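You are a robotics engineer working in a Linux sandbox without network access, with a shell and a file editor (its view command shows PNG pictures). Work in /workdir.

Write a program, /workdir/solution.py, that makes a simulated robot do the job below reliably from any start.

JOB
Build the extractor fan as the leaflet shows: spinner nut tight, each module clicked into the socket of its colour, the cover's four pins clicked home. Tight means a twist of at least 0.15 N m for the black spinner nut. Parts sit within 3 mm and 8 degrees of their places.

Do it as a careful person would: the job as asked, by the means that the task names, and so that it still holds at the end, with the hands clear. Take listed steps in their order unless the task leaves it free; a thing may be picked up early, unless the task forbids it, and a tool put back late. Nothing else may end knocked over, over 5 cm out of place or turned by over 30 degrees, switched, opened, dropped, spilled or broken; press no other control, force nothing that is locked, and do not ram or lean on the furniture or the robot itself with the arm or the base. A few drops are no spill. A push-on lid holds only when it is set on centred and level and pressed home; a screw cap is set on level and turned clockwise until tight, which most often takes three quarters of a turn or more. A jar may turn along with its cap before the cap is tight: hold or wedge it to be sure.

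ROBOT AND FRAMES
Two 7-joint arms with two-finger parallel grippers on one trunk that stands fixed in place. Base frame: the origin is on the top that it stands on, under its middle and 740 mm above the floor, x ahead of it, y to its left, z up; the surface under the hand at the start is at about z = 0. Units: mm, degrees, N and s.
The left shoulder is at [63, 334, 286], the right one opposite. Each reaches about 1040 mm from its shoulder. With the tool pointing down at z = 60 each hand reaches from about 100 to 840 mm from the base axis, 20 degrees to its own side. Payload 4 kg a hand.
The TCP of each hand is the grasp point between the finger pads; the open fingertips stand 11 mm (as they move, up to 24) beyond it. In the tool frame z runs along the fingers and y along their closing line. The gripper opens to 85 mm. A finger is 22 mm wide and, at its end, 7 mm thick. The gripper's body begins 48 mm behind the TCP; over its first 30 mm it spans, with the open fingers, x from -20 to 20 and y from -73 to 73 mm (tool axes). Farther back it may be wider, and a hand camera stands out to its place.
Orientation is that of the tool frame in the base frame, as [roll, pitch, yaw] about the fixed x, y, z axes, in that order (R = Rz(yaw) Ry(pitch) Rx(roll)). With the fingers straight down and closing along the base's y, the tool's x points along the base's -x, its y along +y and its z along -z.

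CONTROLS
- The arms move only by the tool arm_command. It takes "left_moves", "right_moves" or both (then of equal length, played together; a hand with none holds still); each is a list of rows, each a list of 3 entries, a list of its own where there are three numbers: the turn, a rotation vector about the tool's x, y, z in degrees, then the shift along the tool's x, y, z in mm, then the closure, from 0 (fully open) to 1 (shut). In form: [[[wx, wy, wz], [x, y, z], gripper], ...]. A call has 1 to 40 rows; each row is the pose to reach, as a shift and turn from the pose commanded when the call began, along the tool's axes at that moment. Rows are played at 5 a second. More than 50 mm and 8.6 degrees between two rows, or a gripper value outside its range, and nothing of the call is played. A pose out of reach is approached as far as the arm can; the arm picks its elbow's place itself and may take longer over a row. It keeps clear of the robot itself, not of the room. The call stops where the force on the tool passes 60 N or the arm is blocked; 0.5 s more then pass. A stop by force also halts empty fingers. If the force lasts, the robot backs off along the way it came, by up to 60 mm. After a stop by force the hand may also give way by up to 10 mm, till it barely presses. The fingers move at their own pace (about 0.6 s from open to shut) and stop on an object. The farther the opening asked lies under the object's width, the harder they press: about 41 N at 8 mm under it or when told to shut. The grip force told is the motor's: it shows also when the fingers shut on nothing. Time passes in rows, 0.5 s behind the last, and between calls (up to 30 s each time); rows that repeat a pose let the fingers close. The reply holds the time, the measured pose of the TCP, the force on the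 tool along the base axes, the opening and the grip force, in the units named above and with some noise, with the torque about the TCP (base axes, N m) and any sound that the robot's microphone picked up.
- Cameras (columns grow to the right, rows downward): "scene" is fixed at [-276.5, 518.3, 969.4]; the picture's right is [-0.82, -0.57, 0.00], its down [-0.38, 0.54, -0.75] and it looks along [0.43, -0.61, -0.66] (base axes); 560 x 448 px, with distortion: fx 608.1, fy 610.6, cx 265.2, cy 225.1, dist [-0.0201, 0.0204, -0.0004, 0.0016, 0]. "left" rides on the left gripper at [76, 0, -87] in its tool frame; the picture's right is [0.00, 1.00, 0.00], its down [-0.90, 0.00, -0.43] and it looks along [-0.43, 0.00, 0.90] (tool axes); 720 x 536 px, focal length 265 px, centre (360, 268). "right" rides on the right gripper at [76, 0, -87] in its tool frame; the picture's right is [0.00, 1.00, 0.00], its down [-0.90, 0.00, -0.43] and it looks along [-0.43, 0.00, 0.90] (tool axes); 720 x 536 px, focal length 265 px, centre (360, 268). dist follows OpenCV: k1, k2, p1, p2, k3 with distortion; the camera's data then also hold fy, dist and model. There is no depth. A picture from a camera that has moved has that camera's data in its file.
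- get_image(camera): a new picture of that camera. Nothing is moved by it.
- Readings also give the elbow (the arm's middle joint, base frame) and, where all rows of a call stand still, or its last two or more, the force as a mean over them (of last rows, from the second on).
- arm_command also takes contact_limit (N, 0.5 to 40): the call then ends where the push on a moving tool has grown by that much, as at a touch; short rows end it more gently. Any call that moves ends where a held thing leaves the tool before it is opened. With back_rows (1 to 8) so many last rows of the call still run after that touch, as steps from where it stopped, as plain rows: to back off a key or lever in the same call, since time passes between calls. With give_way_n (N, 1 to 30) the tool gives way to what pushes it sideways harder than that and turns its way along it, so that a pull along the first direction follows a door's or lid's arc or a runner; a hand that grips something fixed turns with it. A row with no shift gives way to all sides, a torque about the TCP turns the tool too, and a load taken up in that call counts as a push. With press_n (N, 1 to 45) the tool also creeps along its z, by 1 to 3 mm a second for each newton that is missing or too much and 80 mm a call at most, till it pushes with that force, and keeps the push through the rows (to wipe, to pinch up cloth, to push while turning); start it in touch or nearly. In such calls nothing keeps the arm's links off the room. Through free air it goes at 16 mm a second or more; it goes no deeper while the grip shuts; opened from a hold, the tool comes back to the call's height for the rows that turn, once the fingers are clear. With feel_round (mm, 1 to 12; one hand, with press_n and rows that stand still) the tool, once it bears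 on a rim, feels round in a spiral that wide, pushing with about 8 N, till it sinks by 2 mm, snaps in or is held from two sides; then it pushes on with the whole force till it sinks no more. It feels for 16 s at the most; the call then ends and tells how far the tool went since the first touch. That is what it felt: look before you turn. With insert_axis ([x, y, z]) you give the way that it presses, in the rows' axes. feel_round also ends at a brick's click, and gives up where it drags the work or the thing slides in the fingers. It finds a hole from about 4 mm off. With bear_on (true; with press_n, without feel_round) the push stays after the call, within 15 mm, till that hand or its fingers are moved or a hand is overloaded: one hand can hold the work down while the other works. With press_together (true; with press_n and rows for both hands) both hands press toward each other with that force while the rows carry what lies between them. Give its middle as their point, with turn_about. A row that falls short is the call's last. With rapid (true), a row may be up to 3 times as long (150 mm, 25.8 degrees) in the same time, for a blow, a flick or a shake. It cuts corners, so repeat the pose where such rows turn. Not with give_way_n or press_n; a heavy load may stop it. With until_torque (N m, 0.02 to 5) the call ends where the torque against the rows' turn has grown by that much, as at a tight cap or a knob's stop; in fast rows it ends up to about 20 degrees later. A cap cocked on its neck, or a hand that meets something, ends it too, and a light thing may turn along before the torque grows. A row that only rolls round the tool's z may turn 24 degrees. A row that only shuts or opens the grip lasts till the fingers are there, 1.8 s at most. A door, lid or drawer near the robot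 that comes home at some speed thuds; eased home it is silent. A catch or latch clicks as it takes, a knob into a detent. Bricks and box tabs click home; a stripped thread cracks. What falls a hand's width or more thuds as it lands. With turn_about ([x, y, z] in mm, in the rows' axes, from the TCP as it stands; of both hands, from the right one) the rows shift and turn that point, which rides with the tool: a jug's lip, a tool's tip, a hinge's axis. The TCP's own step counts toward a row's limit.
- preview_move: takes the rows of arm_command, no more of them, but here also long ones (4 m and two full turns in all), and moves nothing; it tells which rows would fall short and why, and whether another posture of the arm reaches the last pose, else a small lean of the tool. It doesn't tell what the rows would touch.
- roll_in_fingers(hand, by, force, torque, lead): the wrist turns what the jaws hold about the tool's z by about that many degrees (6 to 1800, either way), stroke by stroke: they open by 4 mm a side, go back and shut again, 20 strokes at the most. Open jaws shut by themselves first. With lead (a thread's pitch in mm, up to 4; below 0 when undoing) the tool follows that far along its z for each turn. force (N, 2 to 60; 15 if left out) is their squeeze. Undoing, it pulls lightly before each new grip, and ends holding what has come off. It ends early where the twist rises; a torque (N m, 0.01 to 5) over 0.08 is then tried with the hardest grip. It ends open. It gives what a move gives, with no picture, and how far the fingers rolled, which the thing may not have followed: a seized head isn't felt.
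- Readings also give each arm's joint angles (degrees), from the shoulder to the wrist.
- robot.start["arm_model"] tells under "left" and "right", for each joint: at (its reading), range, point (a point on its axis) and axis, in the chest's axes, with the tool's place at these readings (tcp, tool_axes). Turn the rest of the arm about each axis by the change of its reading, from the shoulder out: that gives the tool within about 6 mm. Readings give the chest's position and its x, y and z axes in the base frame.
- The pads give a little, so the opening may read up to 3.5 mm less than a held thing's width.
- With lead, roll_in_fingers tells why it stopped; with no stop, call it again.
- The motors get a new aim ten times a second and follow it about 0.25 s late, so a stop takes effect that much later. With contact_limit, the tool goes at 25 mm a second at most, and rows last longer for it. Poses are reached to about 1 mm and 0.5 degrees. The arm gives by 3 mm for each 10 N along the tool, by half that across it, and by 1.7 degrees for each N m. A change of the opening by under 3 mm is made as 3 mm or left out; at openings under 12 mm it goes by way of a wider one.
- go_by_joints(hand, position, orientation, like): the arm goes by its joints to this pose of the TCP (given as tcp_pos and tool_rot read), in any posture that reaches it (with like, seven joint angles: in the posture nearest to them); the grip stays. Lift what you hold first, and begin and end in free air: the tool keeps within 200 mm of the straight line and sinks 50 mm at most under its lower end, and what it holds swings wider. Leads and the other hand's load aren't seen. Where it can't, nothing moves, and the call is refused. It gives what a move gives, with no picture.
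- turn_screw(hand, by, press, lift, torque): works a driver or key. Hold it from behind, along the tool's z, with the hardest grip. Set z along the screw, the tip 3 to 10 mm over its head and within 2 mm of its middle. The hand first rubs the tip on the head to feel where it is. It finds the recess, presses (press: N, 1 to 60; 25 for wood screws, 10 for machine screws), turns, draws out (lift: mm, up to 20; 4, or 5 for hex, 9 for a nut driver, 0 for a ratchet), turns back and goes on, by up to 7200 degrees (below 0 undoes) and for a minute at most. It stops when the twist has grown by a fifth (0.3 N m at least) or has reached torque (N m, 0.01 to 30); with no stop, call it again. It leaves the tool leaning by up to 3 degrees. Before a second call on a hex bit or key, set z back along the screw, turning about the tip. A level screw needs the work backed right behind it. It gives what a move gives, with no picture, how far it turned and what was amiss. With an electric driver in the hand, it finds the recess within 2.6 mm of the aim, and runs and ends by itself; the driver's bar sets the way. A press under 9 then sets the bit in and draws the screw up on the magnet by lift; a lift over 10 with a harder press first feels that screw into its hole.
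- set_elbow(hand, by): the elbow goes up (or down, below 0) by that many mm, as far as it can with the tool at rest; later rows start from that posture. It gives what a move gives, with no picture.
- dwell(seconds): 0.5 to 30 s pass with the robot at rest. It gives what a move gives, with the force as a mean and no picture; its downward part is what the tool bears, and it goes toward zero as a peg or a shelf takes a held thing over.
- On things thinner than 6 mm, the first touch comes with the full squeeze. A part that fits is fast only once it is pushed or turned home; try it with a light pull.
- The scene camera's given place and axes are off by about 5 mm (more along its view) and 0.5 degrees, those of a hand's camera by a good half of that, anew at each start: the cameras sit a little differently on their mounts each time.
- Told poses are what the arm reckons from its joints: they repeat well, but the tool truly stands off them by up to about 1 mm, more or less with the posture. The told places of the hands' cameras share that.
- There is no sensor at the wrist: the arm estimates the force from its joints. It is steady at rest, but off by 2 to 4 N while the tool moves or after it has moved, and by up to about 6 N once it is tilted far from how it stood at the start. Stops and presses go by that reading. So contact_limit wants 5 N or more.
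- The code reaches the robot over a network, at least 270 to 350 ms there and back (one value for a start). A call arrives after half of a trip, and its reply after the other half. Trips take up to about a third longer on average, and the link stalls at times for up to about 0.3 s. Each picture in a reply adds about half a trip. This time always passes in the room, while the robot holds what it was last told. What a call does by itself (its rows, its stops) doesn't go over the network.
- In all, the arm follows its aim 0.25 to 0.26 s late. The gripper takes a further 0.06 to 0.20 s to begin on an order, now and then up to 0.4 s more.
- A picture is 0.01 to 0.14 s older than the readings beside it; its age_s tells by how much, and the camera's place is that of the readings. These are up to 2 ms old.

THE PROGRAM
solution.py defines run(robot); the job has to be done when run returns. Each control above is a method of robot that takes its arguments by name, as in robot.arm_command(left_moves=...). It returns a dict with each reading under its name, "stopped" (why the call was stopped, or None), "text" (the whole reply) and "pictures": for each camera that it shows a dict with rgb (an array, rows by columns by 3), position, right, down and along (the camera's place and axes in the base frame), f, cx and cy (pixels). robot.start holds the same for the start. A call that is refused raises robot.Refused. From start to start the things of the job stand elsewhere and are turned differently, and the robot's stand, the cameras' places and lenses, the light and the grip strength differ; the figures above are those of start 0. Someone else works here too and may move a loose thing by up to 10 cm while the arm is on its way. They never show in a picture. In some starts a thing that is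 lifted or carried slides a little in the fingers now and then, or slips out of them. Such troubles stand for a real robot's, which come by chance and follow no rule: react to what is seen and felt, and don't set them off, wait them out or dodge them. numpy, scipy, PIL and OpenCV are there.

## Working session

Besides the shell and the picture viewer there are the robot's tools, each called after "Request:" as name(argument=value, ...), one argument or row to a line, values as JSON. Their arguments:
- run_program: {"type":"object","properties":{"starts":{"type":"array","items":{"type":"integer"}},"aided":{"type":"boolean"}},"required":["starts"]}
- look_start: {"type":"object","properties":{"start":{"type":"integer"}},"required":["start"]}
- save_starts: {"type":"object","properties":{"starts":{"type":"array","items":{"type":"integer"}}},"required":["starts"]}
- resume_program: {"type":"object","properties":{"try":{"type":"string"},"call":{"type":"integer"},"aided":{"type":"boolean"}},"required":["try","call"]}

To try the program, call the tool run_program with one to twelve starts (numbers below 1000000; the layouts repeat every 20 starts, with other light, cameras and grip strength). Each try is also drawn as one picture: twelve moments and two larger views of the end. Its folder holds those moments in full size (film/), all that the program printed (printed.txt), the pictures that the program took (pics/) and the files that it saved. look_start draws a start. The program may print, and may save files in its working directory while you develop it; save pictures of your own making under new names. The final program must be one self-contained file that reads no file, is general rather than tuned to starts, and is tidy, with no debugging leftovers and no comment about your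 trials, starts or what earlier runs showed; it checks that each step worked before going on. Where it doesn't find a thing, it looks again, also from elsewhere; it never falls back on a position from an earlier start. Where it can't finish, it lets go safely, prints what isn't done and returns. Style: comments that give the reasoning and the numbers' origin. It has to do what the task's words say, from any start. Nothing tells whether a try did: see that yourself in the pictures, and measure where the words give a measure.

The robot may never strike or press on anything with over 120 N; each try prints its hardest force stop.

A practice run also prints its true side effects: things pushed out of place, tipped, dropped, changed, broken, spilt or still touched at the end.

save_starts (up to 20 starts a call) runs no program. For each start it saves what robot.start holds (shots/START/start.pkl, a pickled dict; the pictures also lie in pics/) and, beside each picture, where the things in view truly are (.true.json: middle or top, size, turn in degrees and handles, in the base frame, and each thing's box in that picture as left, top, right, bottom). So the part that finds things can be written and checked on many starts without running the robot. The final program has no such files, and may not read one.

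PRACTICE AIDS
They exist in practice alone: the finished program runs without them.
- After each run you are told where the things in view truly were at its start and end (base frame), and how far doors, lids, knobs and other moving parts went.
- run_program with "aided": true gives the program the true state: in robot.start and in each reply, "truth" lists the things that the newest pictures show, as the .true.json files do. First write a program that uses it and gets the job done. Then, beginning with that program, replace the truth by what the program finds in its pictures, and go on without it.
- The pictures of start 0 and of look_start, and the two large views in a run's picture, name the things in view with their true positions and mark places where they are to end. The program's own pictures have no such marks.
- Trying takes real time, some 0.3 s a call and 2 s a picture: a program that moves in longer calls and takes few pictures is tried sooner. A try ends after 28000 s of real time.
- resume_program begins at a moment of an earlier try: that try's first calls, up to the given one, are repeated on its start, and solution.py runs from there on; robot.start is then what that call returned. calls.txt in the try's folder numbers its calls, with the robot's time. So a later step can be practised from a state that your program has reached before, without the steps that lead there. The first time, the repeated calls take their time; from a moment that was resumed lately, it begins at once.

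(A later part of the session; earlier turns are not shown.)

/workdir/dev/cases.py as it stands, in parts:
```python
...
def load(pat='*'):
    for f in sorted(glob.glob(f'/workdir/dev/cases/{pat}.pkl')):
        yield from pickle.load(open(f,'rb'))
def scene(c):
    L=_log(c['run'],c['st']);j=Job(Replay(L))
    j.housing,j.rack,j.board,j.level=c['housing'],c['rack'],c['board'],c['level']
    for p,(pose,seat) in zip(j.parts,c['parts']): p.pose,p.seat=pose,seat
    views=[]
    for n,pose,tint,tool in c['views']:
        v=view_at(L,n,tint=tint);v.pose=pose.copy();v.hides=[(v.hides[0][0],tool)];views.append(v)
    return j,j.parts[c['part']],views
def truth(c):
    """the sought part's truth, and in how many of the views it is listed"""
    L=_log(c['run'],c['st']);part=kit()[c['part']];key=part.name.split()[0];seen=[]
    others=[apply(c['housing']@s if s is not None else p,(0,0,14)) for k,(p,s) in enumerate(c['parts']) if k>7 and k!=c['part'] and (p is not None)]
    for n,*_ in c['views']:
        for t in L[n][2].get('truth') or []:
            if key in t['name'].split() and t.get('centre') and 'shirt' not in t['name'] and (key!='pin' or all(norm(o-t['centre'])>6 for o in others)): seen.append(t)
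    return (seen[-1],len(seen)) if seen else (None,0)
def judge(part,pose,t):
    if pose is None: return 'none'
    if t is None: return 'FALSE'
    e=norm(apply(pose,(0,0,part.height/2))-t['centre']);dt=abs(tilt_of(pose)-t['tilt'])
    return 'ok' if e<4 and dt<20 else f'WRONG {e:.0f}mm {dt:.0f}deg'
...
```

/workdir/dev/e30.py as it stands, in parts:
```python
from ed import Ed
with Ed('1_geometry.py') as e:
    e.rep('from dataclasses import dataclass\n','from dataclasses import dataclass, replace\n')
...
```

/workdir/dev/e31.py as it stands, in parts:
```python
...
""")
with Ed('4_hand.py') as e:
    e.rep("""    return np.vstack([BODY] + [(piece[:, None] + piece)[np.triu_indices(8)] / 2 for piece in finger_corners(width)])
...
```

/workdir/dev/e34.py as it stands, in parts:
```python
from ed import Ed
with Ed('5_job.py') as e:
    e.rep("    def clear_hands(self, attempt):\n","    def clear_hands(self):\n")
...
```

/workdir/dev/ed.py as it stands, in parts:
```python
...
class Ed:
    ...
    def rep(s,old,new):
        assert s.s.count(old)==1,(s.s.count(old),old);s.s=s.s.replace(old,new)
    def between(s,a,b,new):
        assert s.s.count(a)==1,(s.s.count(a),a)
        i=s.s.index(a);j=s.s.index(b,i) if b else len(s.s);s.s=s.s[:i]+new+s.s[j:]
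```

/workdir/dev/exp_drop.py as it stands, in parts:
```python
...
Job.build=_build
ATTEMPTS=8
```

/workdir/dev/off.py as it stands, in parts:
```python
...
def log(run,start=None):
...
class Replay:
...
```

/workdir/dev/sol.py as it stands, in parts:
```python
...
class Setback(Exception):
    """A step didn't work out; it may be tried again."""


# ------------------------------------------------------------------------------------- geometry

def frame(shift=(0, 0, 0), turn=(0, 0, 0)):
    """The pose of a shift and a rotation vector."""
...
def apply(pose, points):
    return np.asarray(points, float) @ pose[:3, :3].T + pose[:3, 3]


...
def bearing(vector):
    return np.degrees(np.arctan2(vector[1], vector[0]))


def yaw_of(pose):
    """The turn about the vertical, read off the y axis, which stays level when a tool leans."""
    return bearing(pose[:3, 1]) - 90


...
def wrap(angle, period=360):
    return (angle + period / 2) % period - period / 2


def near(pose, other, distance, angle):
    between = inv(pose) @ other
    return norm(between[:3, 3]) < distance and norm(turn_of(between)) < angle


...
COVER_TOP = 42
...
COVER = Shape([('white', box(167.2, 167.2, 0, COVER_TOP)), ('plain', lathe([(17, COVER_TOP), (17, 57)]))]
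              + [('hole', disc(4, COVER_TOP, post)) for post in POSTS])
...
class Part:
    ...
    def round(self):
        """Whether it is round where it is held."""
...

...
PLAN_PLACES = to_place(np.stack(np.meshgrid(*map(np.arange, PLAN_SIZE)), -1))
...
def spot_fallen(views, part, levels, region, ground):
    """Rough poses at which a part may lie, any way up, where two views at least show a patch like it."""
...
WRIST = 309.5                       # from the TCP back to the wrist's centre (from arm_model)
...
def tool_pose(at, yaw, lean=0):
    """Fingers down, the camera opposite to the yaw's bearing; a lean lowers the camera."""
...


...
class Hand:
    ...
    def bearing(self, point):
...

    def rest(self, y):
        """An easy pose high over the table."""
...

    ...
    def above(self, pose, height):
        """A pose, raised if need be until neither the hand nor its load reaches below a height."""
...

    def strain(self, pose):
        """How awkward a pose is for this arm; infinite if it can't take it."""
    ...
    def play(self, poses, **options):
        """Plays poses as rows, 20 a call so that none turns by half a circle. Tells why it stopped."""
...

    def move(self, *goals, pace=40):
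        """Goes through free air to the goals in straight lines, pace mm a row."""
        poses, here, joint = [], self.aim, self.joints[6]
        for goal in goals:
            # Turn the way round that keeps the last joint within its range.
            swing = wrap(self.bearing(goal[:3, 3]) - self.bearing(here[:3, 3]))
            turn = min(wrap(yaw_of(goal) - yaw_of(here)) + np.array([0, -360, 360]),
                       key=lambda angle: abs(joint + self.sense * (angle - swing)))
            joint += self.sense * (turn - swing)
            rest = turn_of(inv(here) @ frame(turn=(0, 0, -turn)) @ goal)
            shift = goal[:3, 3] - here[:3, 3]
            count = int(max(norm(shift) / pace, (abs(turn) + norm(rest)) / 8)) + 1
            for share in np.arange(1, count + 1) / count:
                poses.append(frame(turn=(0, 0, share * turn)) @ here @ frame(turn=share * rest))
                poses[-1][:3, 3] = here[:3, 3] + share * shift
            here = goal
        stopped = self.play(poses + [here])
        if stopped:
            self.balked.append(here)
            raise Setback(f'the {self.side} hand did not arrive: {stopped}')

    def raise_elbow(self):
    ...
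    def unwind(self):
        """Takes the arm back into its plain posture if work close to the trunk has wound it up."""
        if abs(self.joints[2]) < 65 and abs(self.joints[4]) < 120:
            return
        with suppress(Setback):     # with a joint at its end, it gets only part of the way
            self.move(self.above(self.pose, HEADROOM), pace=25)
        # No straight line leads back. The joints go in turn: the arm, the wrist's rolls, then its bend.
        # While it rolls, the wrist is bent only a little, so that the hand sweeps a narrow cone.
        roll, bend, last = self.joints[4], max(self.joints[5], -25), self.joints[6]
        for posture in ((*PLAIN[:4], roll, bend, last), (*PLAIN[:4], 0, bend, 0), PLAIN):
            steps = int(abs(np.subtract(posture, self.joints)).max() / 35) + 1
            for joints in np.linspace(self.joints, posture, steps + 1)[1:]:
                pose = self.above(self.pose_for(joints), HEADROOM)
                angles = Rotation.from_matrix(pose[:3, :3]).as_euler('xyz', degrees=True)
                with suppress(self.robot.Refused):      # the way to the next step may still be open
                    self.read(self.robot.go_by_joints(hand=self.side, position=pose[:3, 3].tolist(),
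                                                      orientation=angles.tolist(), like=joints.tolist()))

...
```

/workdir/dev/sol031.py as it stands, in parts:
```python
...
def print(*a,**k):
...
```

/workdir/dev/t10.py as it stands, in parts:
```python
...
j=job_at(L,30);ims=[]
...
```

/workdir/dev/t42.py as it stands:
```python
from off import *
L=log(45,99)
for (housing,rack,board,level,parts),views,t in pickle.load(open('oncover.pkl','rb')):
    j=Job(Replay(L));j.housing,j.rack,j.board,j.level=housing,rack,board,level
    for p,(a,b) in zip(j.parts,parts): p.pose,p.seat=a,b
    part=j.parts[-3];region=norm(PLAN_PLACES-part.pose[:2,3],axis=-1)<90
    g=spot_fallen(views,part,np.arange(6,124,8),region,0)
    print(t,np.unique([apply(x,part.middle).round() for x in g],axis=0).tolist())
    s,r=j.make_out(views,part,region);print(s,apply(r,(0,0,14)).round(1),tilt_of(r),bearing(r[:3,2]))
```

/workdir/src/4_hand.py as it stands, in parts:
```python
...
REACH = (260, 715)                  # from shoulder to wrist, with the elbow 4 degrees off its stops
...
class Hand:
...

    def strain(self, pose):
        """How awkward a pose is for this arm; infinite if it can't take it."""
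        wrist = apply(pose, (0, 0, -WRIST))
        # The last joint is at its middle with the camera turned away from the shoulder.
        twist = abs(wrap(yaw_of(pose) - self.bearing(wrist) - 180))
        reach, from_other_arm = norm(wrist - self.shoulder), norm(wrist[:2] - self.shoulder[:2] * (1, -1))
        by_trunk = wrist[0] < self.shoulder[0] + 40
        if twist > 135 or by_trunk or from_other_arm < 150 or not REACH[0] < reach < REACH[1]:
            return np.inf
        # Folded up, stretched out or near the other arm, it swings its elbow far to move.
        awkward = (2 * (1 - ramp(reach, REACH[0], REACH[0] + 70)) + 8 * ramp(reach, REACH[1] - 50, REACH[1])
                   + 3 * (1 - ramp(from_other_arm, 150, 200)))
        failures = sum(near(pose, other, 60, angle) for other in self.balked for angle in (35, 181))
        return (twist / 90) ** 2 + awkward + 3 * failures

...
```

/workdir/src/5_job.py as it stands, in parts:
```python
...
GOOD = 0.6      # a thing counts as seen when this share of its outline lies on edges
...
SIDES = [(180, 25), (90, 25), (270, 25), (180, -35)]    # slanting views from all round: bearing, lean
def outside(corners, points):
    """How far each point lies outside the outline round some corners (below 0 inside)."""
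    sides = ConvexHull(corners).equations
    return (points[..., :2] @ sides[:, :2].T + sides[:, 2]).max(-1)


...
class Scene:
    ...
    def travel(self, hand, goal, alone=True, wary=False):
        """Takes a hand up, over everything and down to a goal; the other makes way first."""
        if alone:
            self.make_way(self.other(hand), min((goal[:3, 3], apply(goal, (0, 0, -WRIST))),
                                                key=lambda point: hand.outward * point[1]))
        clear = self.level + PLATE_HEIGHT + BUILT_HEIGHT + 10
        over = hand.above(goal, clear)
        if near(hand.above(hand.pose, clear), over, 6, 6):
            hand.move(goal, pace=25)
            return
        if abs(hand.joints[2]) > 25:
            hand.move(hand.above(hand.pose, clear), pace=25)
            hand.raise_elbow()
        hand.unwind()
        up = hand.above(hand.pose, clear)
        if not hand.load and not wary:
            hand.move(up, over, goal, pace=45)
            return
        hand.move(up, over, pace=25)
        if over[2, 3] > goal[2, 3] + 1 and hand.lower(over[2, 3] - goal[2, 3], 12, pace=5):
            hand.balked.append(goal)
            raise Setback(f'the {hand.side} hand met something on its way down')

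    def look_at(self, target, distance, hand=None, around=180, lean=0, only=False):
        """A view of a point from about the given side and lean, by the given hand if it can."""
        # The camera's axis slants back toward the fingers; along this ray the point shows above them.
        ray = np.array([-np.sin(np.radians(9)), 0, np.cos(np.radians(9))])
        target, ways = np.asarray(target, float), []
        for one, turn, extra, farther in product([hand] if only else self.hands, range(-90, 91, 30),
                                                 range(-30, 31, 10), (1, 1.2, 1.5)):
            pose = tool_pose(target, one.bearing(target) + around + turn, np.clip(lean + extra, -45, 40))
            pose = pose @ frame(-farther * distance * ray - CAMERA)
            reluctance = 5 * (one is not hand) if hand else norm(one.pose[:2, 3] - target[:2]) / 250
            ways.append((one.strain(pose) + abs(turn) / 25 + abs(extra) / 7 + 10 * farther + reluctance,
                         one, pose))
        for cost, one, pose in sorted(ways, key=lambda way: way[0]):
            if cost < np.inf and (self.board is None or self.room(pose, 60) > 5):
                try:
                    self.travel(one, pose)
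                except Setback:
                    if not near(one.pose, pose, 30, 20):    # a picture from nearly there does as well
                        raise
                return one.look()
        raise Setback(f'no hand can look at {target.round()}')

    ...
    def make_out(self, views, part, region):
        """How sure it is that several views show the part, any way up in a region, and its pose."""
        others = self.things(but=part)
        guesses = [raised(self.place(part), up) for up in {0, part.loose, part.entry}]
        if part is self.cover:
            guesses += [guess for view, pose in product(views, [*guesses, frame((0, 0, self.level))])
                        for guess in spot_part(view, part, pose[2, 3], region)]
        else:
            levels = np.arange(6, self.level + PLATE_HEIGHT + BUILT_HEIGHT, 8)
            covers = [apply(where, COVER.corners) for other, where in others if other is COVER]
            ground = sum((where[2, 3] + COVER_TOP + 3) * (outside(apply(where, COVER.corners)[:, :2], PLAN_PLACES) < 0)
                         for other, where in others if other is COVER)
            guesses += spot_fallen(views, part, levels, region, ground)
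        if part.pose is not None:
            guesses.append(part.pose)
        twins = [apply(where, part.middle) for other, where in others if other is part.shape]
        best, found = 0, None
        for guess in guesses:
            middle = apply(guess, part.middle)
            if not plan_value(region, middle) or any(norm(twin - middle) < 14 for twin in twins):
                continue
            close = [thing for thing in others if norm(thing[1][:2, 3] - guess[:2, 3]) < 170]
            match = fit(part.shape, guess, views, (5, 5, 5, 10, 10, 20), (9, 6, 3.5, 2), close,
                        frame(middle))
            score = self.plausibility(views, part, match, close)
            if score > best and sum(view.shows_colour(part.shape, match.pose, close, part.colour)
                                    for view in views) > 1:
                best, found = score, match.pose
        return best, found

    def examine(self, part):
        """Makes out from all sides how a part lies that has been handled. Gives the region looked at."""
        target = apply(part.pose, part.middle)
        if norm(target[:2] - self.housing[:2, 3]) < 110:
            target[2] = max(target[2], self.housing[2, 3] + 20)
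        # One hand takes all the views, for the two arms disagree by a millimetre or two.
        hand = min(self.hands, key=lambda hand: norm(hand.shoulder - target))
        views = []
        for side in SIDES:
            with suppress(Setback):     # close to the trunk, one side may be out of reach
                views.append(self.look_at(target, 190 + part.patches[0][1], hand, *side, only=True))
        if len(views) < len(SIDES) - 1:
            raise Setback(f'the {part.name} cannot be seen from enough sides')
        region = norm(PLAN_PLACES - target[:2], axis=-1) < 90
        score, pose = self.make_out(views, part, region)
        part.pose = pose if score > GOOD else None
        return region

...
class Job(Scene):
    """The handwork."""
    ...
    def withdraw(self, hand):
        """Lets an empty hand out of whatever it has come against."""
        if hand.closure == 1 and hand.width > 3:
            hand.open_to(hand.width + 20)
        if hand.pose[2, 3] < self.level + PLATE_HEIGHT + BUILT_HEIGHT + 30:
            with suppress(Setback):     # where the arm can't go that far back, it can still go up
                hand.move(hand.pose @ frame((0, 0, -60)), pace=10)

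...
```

```bash
cd /workdir/dev; python - <<'EOF'
from ed import Ed
with Ed('5_job.py') as e:
    e.between("            covers = [apply(","        if part.pose is not None:\n            guesses.append","""            ground = sum((where[2, 3] + COVER_TOP) * (outside(apply(where, other.corners), PLAN_PLACES) < 0)
                         for other, where in others if other is COVER)
            guesses += spot_fallen(views, part, levels, region, ground)
""")
    e.rep("    sides = ConvexHull(corners).equations\n","    sides = ConvexHull(corners[:, :2]).equations\n")
EOF
cat ed.py; sed -n '/def make_out/,/twins =/p' ../src/5_job.py;  cat ../src/[1-9]_*.py > sol.py; OMP_NUM_THREADS=1 python t42.py | grep -v "^("
cat > t44.py <<'EOF'
"""make_out regression: before (sol045) and now"""
from cases import *
import sol045,collections
tally=collections.Counter()
for i,c in enumerate(load()):
    if i%2!=int(sys.argv[1]) or len(c['views'])<3: continue
    t,k=truth(c);j,part,views=scene(c)
    if part.colour not in('grey','black'): continue
    if c['args']: region=c['args'][-1]
    if not(isinstance(region,np.ndarray) and region.shape==PLAN_PLACES.shape[:2]): region=outside(j.board,PLAN_PLACES)<200
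    res=[]
    for old in (1,0):
        if old: a,b=sol.patches_in,sol.spot_fallen;sol.spot_fallen=lambda v,p,l,r,g:sol045.spot_fallen(v,p,l,r)
        s,r=j.make_out(views,part,region)
        if old: sol.spot_fallen=b
        res.append((round(s,2),judge(part,r,t) if s>GOOD else 'low'))
    tally[res[0][1][:5],res[1][1][:5]]+=1
    if res[0][1]!=res[1][1]: print(c['run'],c['st'],c['n'],part.name,k,t and t['centre'],res,flush=True)
print(tally)
EOF
(OMP_NUM_THREADS=1 timeout 550 python t44.py 0 & OMP_NUM_THREADS=1 timeout 550 python t44.py 1; wait) 2>&1 | tail -30
```

```text
"""tiny editing helpers"""
class Ed:
    def __init__(s,name): s.p='/workdir/src/'+name;s.s=open(s.p).read()
    def __enter__(s): return s
    def __exit__(s,t,*a):
        if t is None: open(s.p,'w').write(s.s)
    def rep(s,old,new):
        assert s.s.count(old)==1,(s.s.count(old),old);s.s=s.s.replace(old,new)
    def between(s,a,b,new):
        assert s.s.count(a)==1,(s.s.count(a),a)
        i=s.s.index(a);j=s.s.index(b,i) if b else len(s.s);s.s=s.s[:i]+new+s.s[j:]
    def make_out(self, views, part, region):
        """How sure it is that several views show the part, any way up in a region, and its pose."""
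        others = self.things(but=part)
        guesses = [raised(self.place(part), up) for up in {0, part.loose, part.entry}]
        if part is self.cover:
            guesses += [guess for view, pose in product(views, [*guesses, frame((0, 0, self.level))])
                        for guess in spot_part(view, part, pose[2, 3], region)]
        else:
            levels = np.arange(6, self.level + PLATE_HEIGHT + BUILT_HEIGHT, 8)
            ground = sum((where[2, 3] + COVER_TOP) * (outside(apply(where, other.corners), PLAN_PLACES) < 0)
                         for other, where in others if other is COVER)
            guesses += spot_fallen(views, part, levels, region, ground)
        if part.pose is not None:
            guesses.append(part.pose)
        twins = [apply(where, part.middle) for other, where in others if other is part.shape]
0.6267281105990783 [ 315.5 -217.9  101. ] 88.78442949173694 -172.4449727359304
0.698078971146655 [ 245.9 -186.2  110. ] 177.04337364633614 171.83898366309865
Traceback (most recent call last):
  File "/workdir/dev/t44.py", line 10, in <module>
    if not(isinstance(region,np.ndarray) and region.shape==PLAN_PLACES.shape[:2]): region=outside(j.board,PLAN_PLACES)<200
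                      ^^^^^^
NameError: name 'region' is not defined
Traceback (most recent call last):
  File "/workdir/dev/t44.py", line 10, in <module>
    if not(isinstance(region,np.ndarray) and region.shape==PLAN_PLACES.shape[:2]): region=outside(j.board,PLAN_PLACES)<200
                      ^^^^^^
NameError: name 'region' is not defined
```

```bash
cd /workdir/dev; sed -i "s/    if c\['args'\]: region=c\['args'\]\[-1\]/    region=c['args'][-1] if c.get('args') else None/" t44.py; sed -i "s/region=outside(j.board,PLAN_PLACES)<200/region=norm(PLAN_PLACES-part.pose[:2,3],axis=-1)<90 if part.pose is not None else outside(j.board,PLAN_PLACES)<200/" t44.py; (OMP_NUM_THREADS=1 timeout 560 python t44.py 0 & OMP_NUM_THREADS=1 timeout 560 python t44.py 1; wait) 2>&1 | tail -30
```

```text
(no output)
```

```bash
cd /workdir/dev; sed -i "s/    if res\[0\]\[1\]!=res\[1\]\[1\]: print/    print/" t44.py; cp sol.py /tmp/sol_t44.py; (OMP_NUM_THREADS=1 nohup python t44.py 0 > /tmp/t44_0.txt 2>&1 &) ; sleep 100; cat /tmp/t44_0.txt; uptime
```

```text
28 24 81 pin 1 4 [263.0, -395.0, 23.0] [(np.float64(0.75), 'ok'), (np.float64(0.75), 'ok')]
28 24 135 pin 1 4 [327.0, -412.0, 17.0] [(np.float64(0.9), 'ok'), (np.float64(0.9), 'ok')]
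28 24 193 pin 2 4 [324.0, -431.0, 18.0] [(np.float64(0.71), 'ok'), (np.float64(0.71), 'ok')]
28 24 230 pin 2 4 [324.0, -431.0, 18.0] [(np.float64(0.38), 'low'), (np.float64(0.42), 'low')]
28 24 244 pin 2 4 [324.0, -431.0, 18.0] [(np.float64(0.77), 'ok'), (np.float64(0.77), 'ok')]
 02:14:08 up 22:49,  0 users,  load average: 1.28, 2.18, 1.89
```

```bash
cd /workdir/dev; python - <<'EOF'
from ed import Ed
with Ed('1_geometry.py') as e:
    e.rep('''    """A step didn't work out; it may be tried again."""
''','''    """A step didn't work out; it may be tried again."""


class Balk(Setback):
    """An arm didn't get to where it was sent."""
''')
with Ed('4_hand.py') as e:
    e.rep('''    def move(self, *goals, pace=40):
        """Goes through free air to the goals in straight lines, pace mm a row."""
''','''    def way(self, goals, pace):
        """The poses on straight lines through some goals, pace mm apart."""
''')
    e.rep('''        stopped = self.play(poses + [here])
        if stopped:
            self.balked.append(here)
            raise Setback(f'the {self.side} hand did not arrive: {stopped}')
''','''        return poses

    def move(self, *goals, pace=40):
        """Goes through free air to the goals in turn."""
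        stopped = self.play(self.way(goals, pace) + [goals[-1]])
        if stopped:
            self.balked.append(goals[-1])
            raise Balk(f'the {self.side} hand did not arrive: {stopped}')
''')
    e.rep("with suppress(Setback):     # with a joint","with suppress(Balk):    # with a joint")
with Ed('5_job.py') as e:
    e.rep("""                except Setback:
                    if not near(one.pose""","""                except Balk:
                    if not near(one.pose""")
    e.rep("with suppress(Setback):     # where the arm can't go","with suppress(Balk):    # where the arm can't go")
    e.rep("""        if len(views) < len(SIDES) - 1:
            raise Setback(f'the {part.name} cannot be seen from enough sides')
        region = norm(PLAN_PLACES - target[:2], axis=-1) < 90
        score, pose = self.make_out(views, part, region)
""","""        region = norm(PLAN_PLACES - target[:2], axis=-1) < 90
        score, pose = self.make_out(views, part, region) if len(views) > 1 else (0, None)
""")
EOF
cat ../src/[1-9]_*.py > sol.py
cat > t45.py <<'EOF'
"""ways between poses near the shoulder: how folded does the arm get?"""
from off import *
L=log(45,99);j=Job(Replay(L));h=j.hands[1];rng=np.random.default_rng(0)
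def rnd():
    while True:
        p=tool_pose((rng.uniform(110,400),rng.uniform(-500,-100),rng.uniform(20,130)),rng.uniform(0,360),rng.choice([-50,-45,-35,-15,0,15,25,35,40]))
        if h.strain(p)<np.inf: return p
def worst(ps):
    w=np.array([apply(p,(0,0,-WRIST)) for p in ps])-h.shoulder
    return norm(w,axis=1).min(),w[:,0].min(),norm(w[:,:2],axis=1).min()
out=[]
for k in range(400):
    a,b=rnd(),rnd();up,over=h.above(a,124),h.above(b,124);h.aim=up
    tw=wrap(yaw_of(up)-h.bearing(apply(up,(0,0,-WRIST)))-180);h.joints=[0]*6+[h.sense*tw]
    w=h.way([over],40);bad=np.isinf([h.strain(p) for p in w]).any()
    r=[worst(w)]+[worst(h.way(g,40)) for g in ([h.rest(over[1,3]),over],[h.above(up,280),h.above(over,280),over])]
    out.append((bad,*np.ravel(r)))
out=np.array(out);print('flagged',out[:,0].mean())
for name,sel in(('flagged',out[:,0]>0),('not',out[:,0]==0)):
  for k,n in enumerate(('straight','rest','high')):
    o=out[sel,1+3*k:4+3*k];print(name,n,'folded',(o[:,0]<238).mean().round(2),'behind',(o[:,1]<0).mean().round(2),'over shoulder',(o[:,2]<60).mean().round(2))
EOF
OMP_NUM_THREADS=1 python t45.py
```

```text
flagged 0.1525
flagged straight folded 0.69 behind 0.0 over shoulder 0.05
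flagged rest folded 0.0 behind 0.0 over shoulder 0.0
flagged high folded 0.03 behind 0.0 over shoulder 0.05
not straight folded 0.0 behind 0.0 over shoulder 0.0
not rest folded 0.0 behind 0.0 over shoulder 0.0
not high folded 0.0 behind 0.0 over shoulder 0.0
```

```bash
cd /workdir/dev; python - <<'EOF'
from ed import Ed
with Ed('5_job.py') as e:
    e.rep("""        up = hand.above(hand.pose, clear)
        if not hand.load and not wary:
            hand.move(up, over, goal, pace=45)
            return
        hand.move(up, over, pace=25)
""","""        stops = [hand.above(hand.pose, clear), over]
        if any(hand.cramped(pose) for pose in hand.way(stops, 25)):     # turn the hand where there is room
            stops.insert(1, hand.rest(over[1, 3]))
        if not hand.load and not wary:
            hand.move(*stops, goal, pace=45)
            return
        hand.move(*stops, pace=25)
""")
with Ed('4_hand.py') as e:
    e.rep('''    def strain(self, pose):
''','''    def cramped(self, pose):
        """Whether the arm would have to fold nearly to its stop for a pose."""
        return norm(apply(pose, (0, 0, -WRIST)) - self.shoulder) < REACH[0] - 15

    def strain(self, pose):
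''')
EOF
cat /tmp/t44_0.txt | sed 's/np.float64//g'; cd /workdir; dev/build.sh; sed -i 's/^ATTEMPTS=8/ATTEMPTS=12/' dev/exp_drop.py; cat dev/exp_drop.py >> solution.py; echo "_PLANS='B';_SEED=500" >> solution.py; rm -rf /tmp/plans; mkdir /tmp/plans; python -c "import solution"
```

```text
28 24 81 pin 1 4 [263.0, -395.0, 23.0] [((0.75), 'ok'), ((0.75), 'ok')]
28 24 135 pin 1 4 [327.0, -412.0, 17.0] [((0.9), 'ok'), ((0.9), 'ok')]
28 24 193 pin 2 4 [324.0, -431.0, 18.0] [((0.71), 'ok'), ((0.71), 'ok')]
28 24 230 pin 2 4 [324.0, -431.0, 18.0] [((0.38), 'low'), ((0.42), 'low')]
28 24 244 pin 2 4 [324.0, -431.0, 18.0] [((0.77), 'ok'), ((0.77), 'ok')]
28 24 326 pin 3 4 [200.0, -486.0, 35.0] [((0.78), 'ok'), ((0.78), 'ok')]
28 24 400 pin 3 4 [200.0, -486.0, 35.0] [((0.89), 'ok'), ((0.89), 'ok')]
28 24 473 pin 3 4 [200.0, -486.0, 35.0] [((0.83), 'ok'), ((0.83), 'ok')]
28 24 539 pin 3 4 [200.0, -486.0, 35.0] [((0.77), 'ok'), ((0.77), 'ok')]
28 24 611 pin 3 4 [200.0, -486.0, 35.0] [((0.79), 'ok'), ((0.79), 'ok')]
1608 solution.py
```

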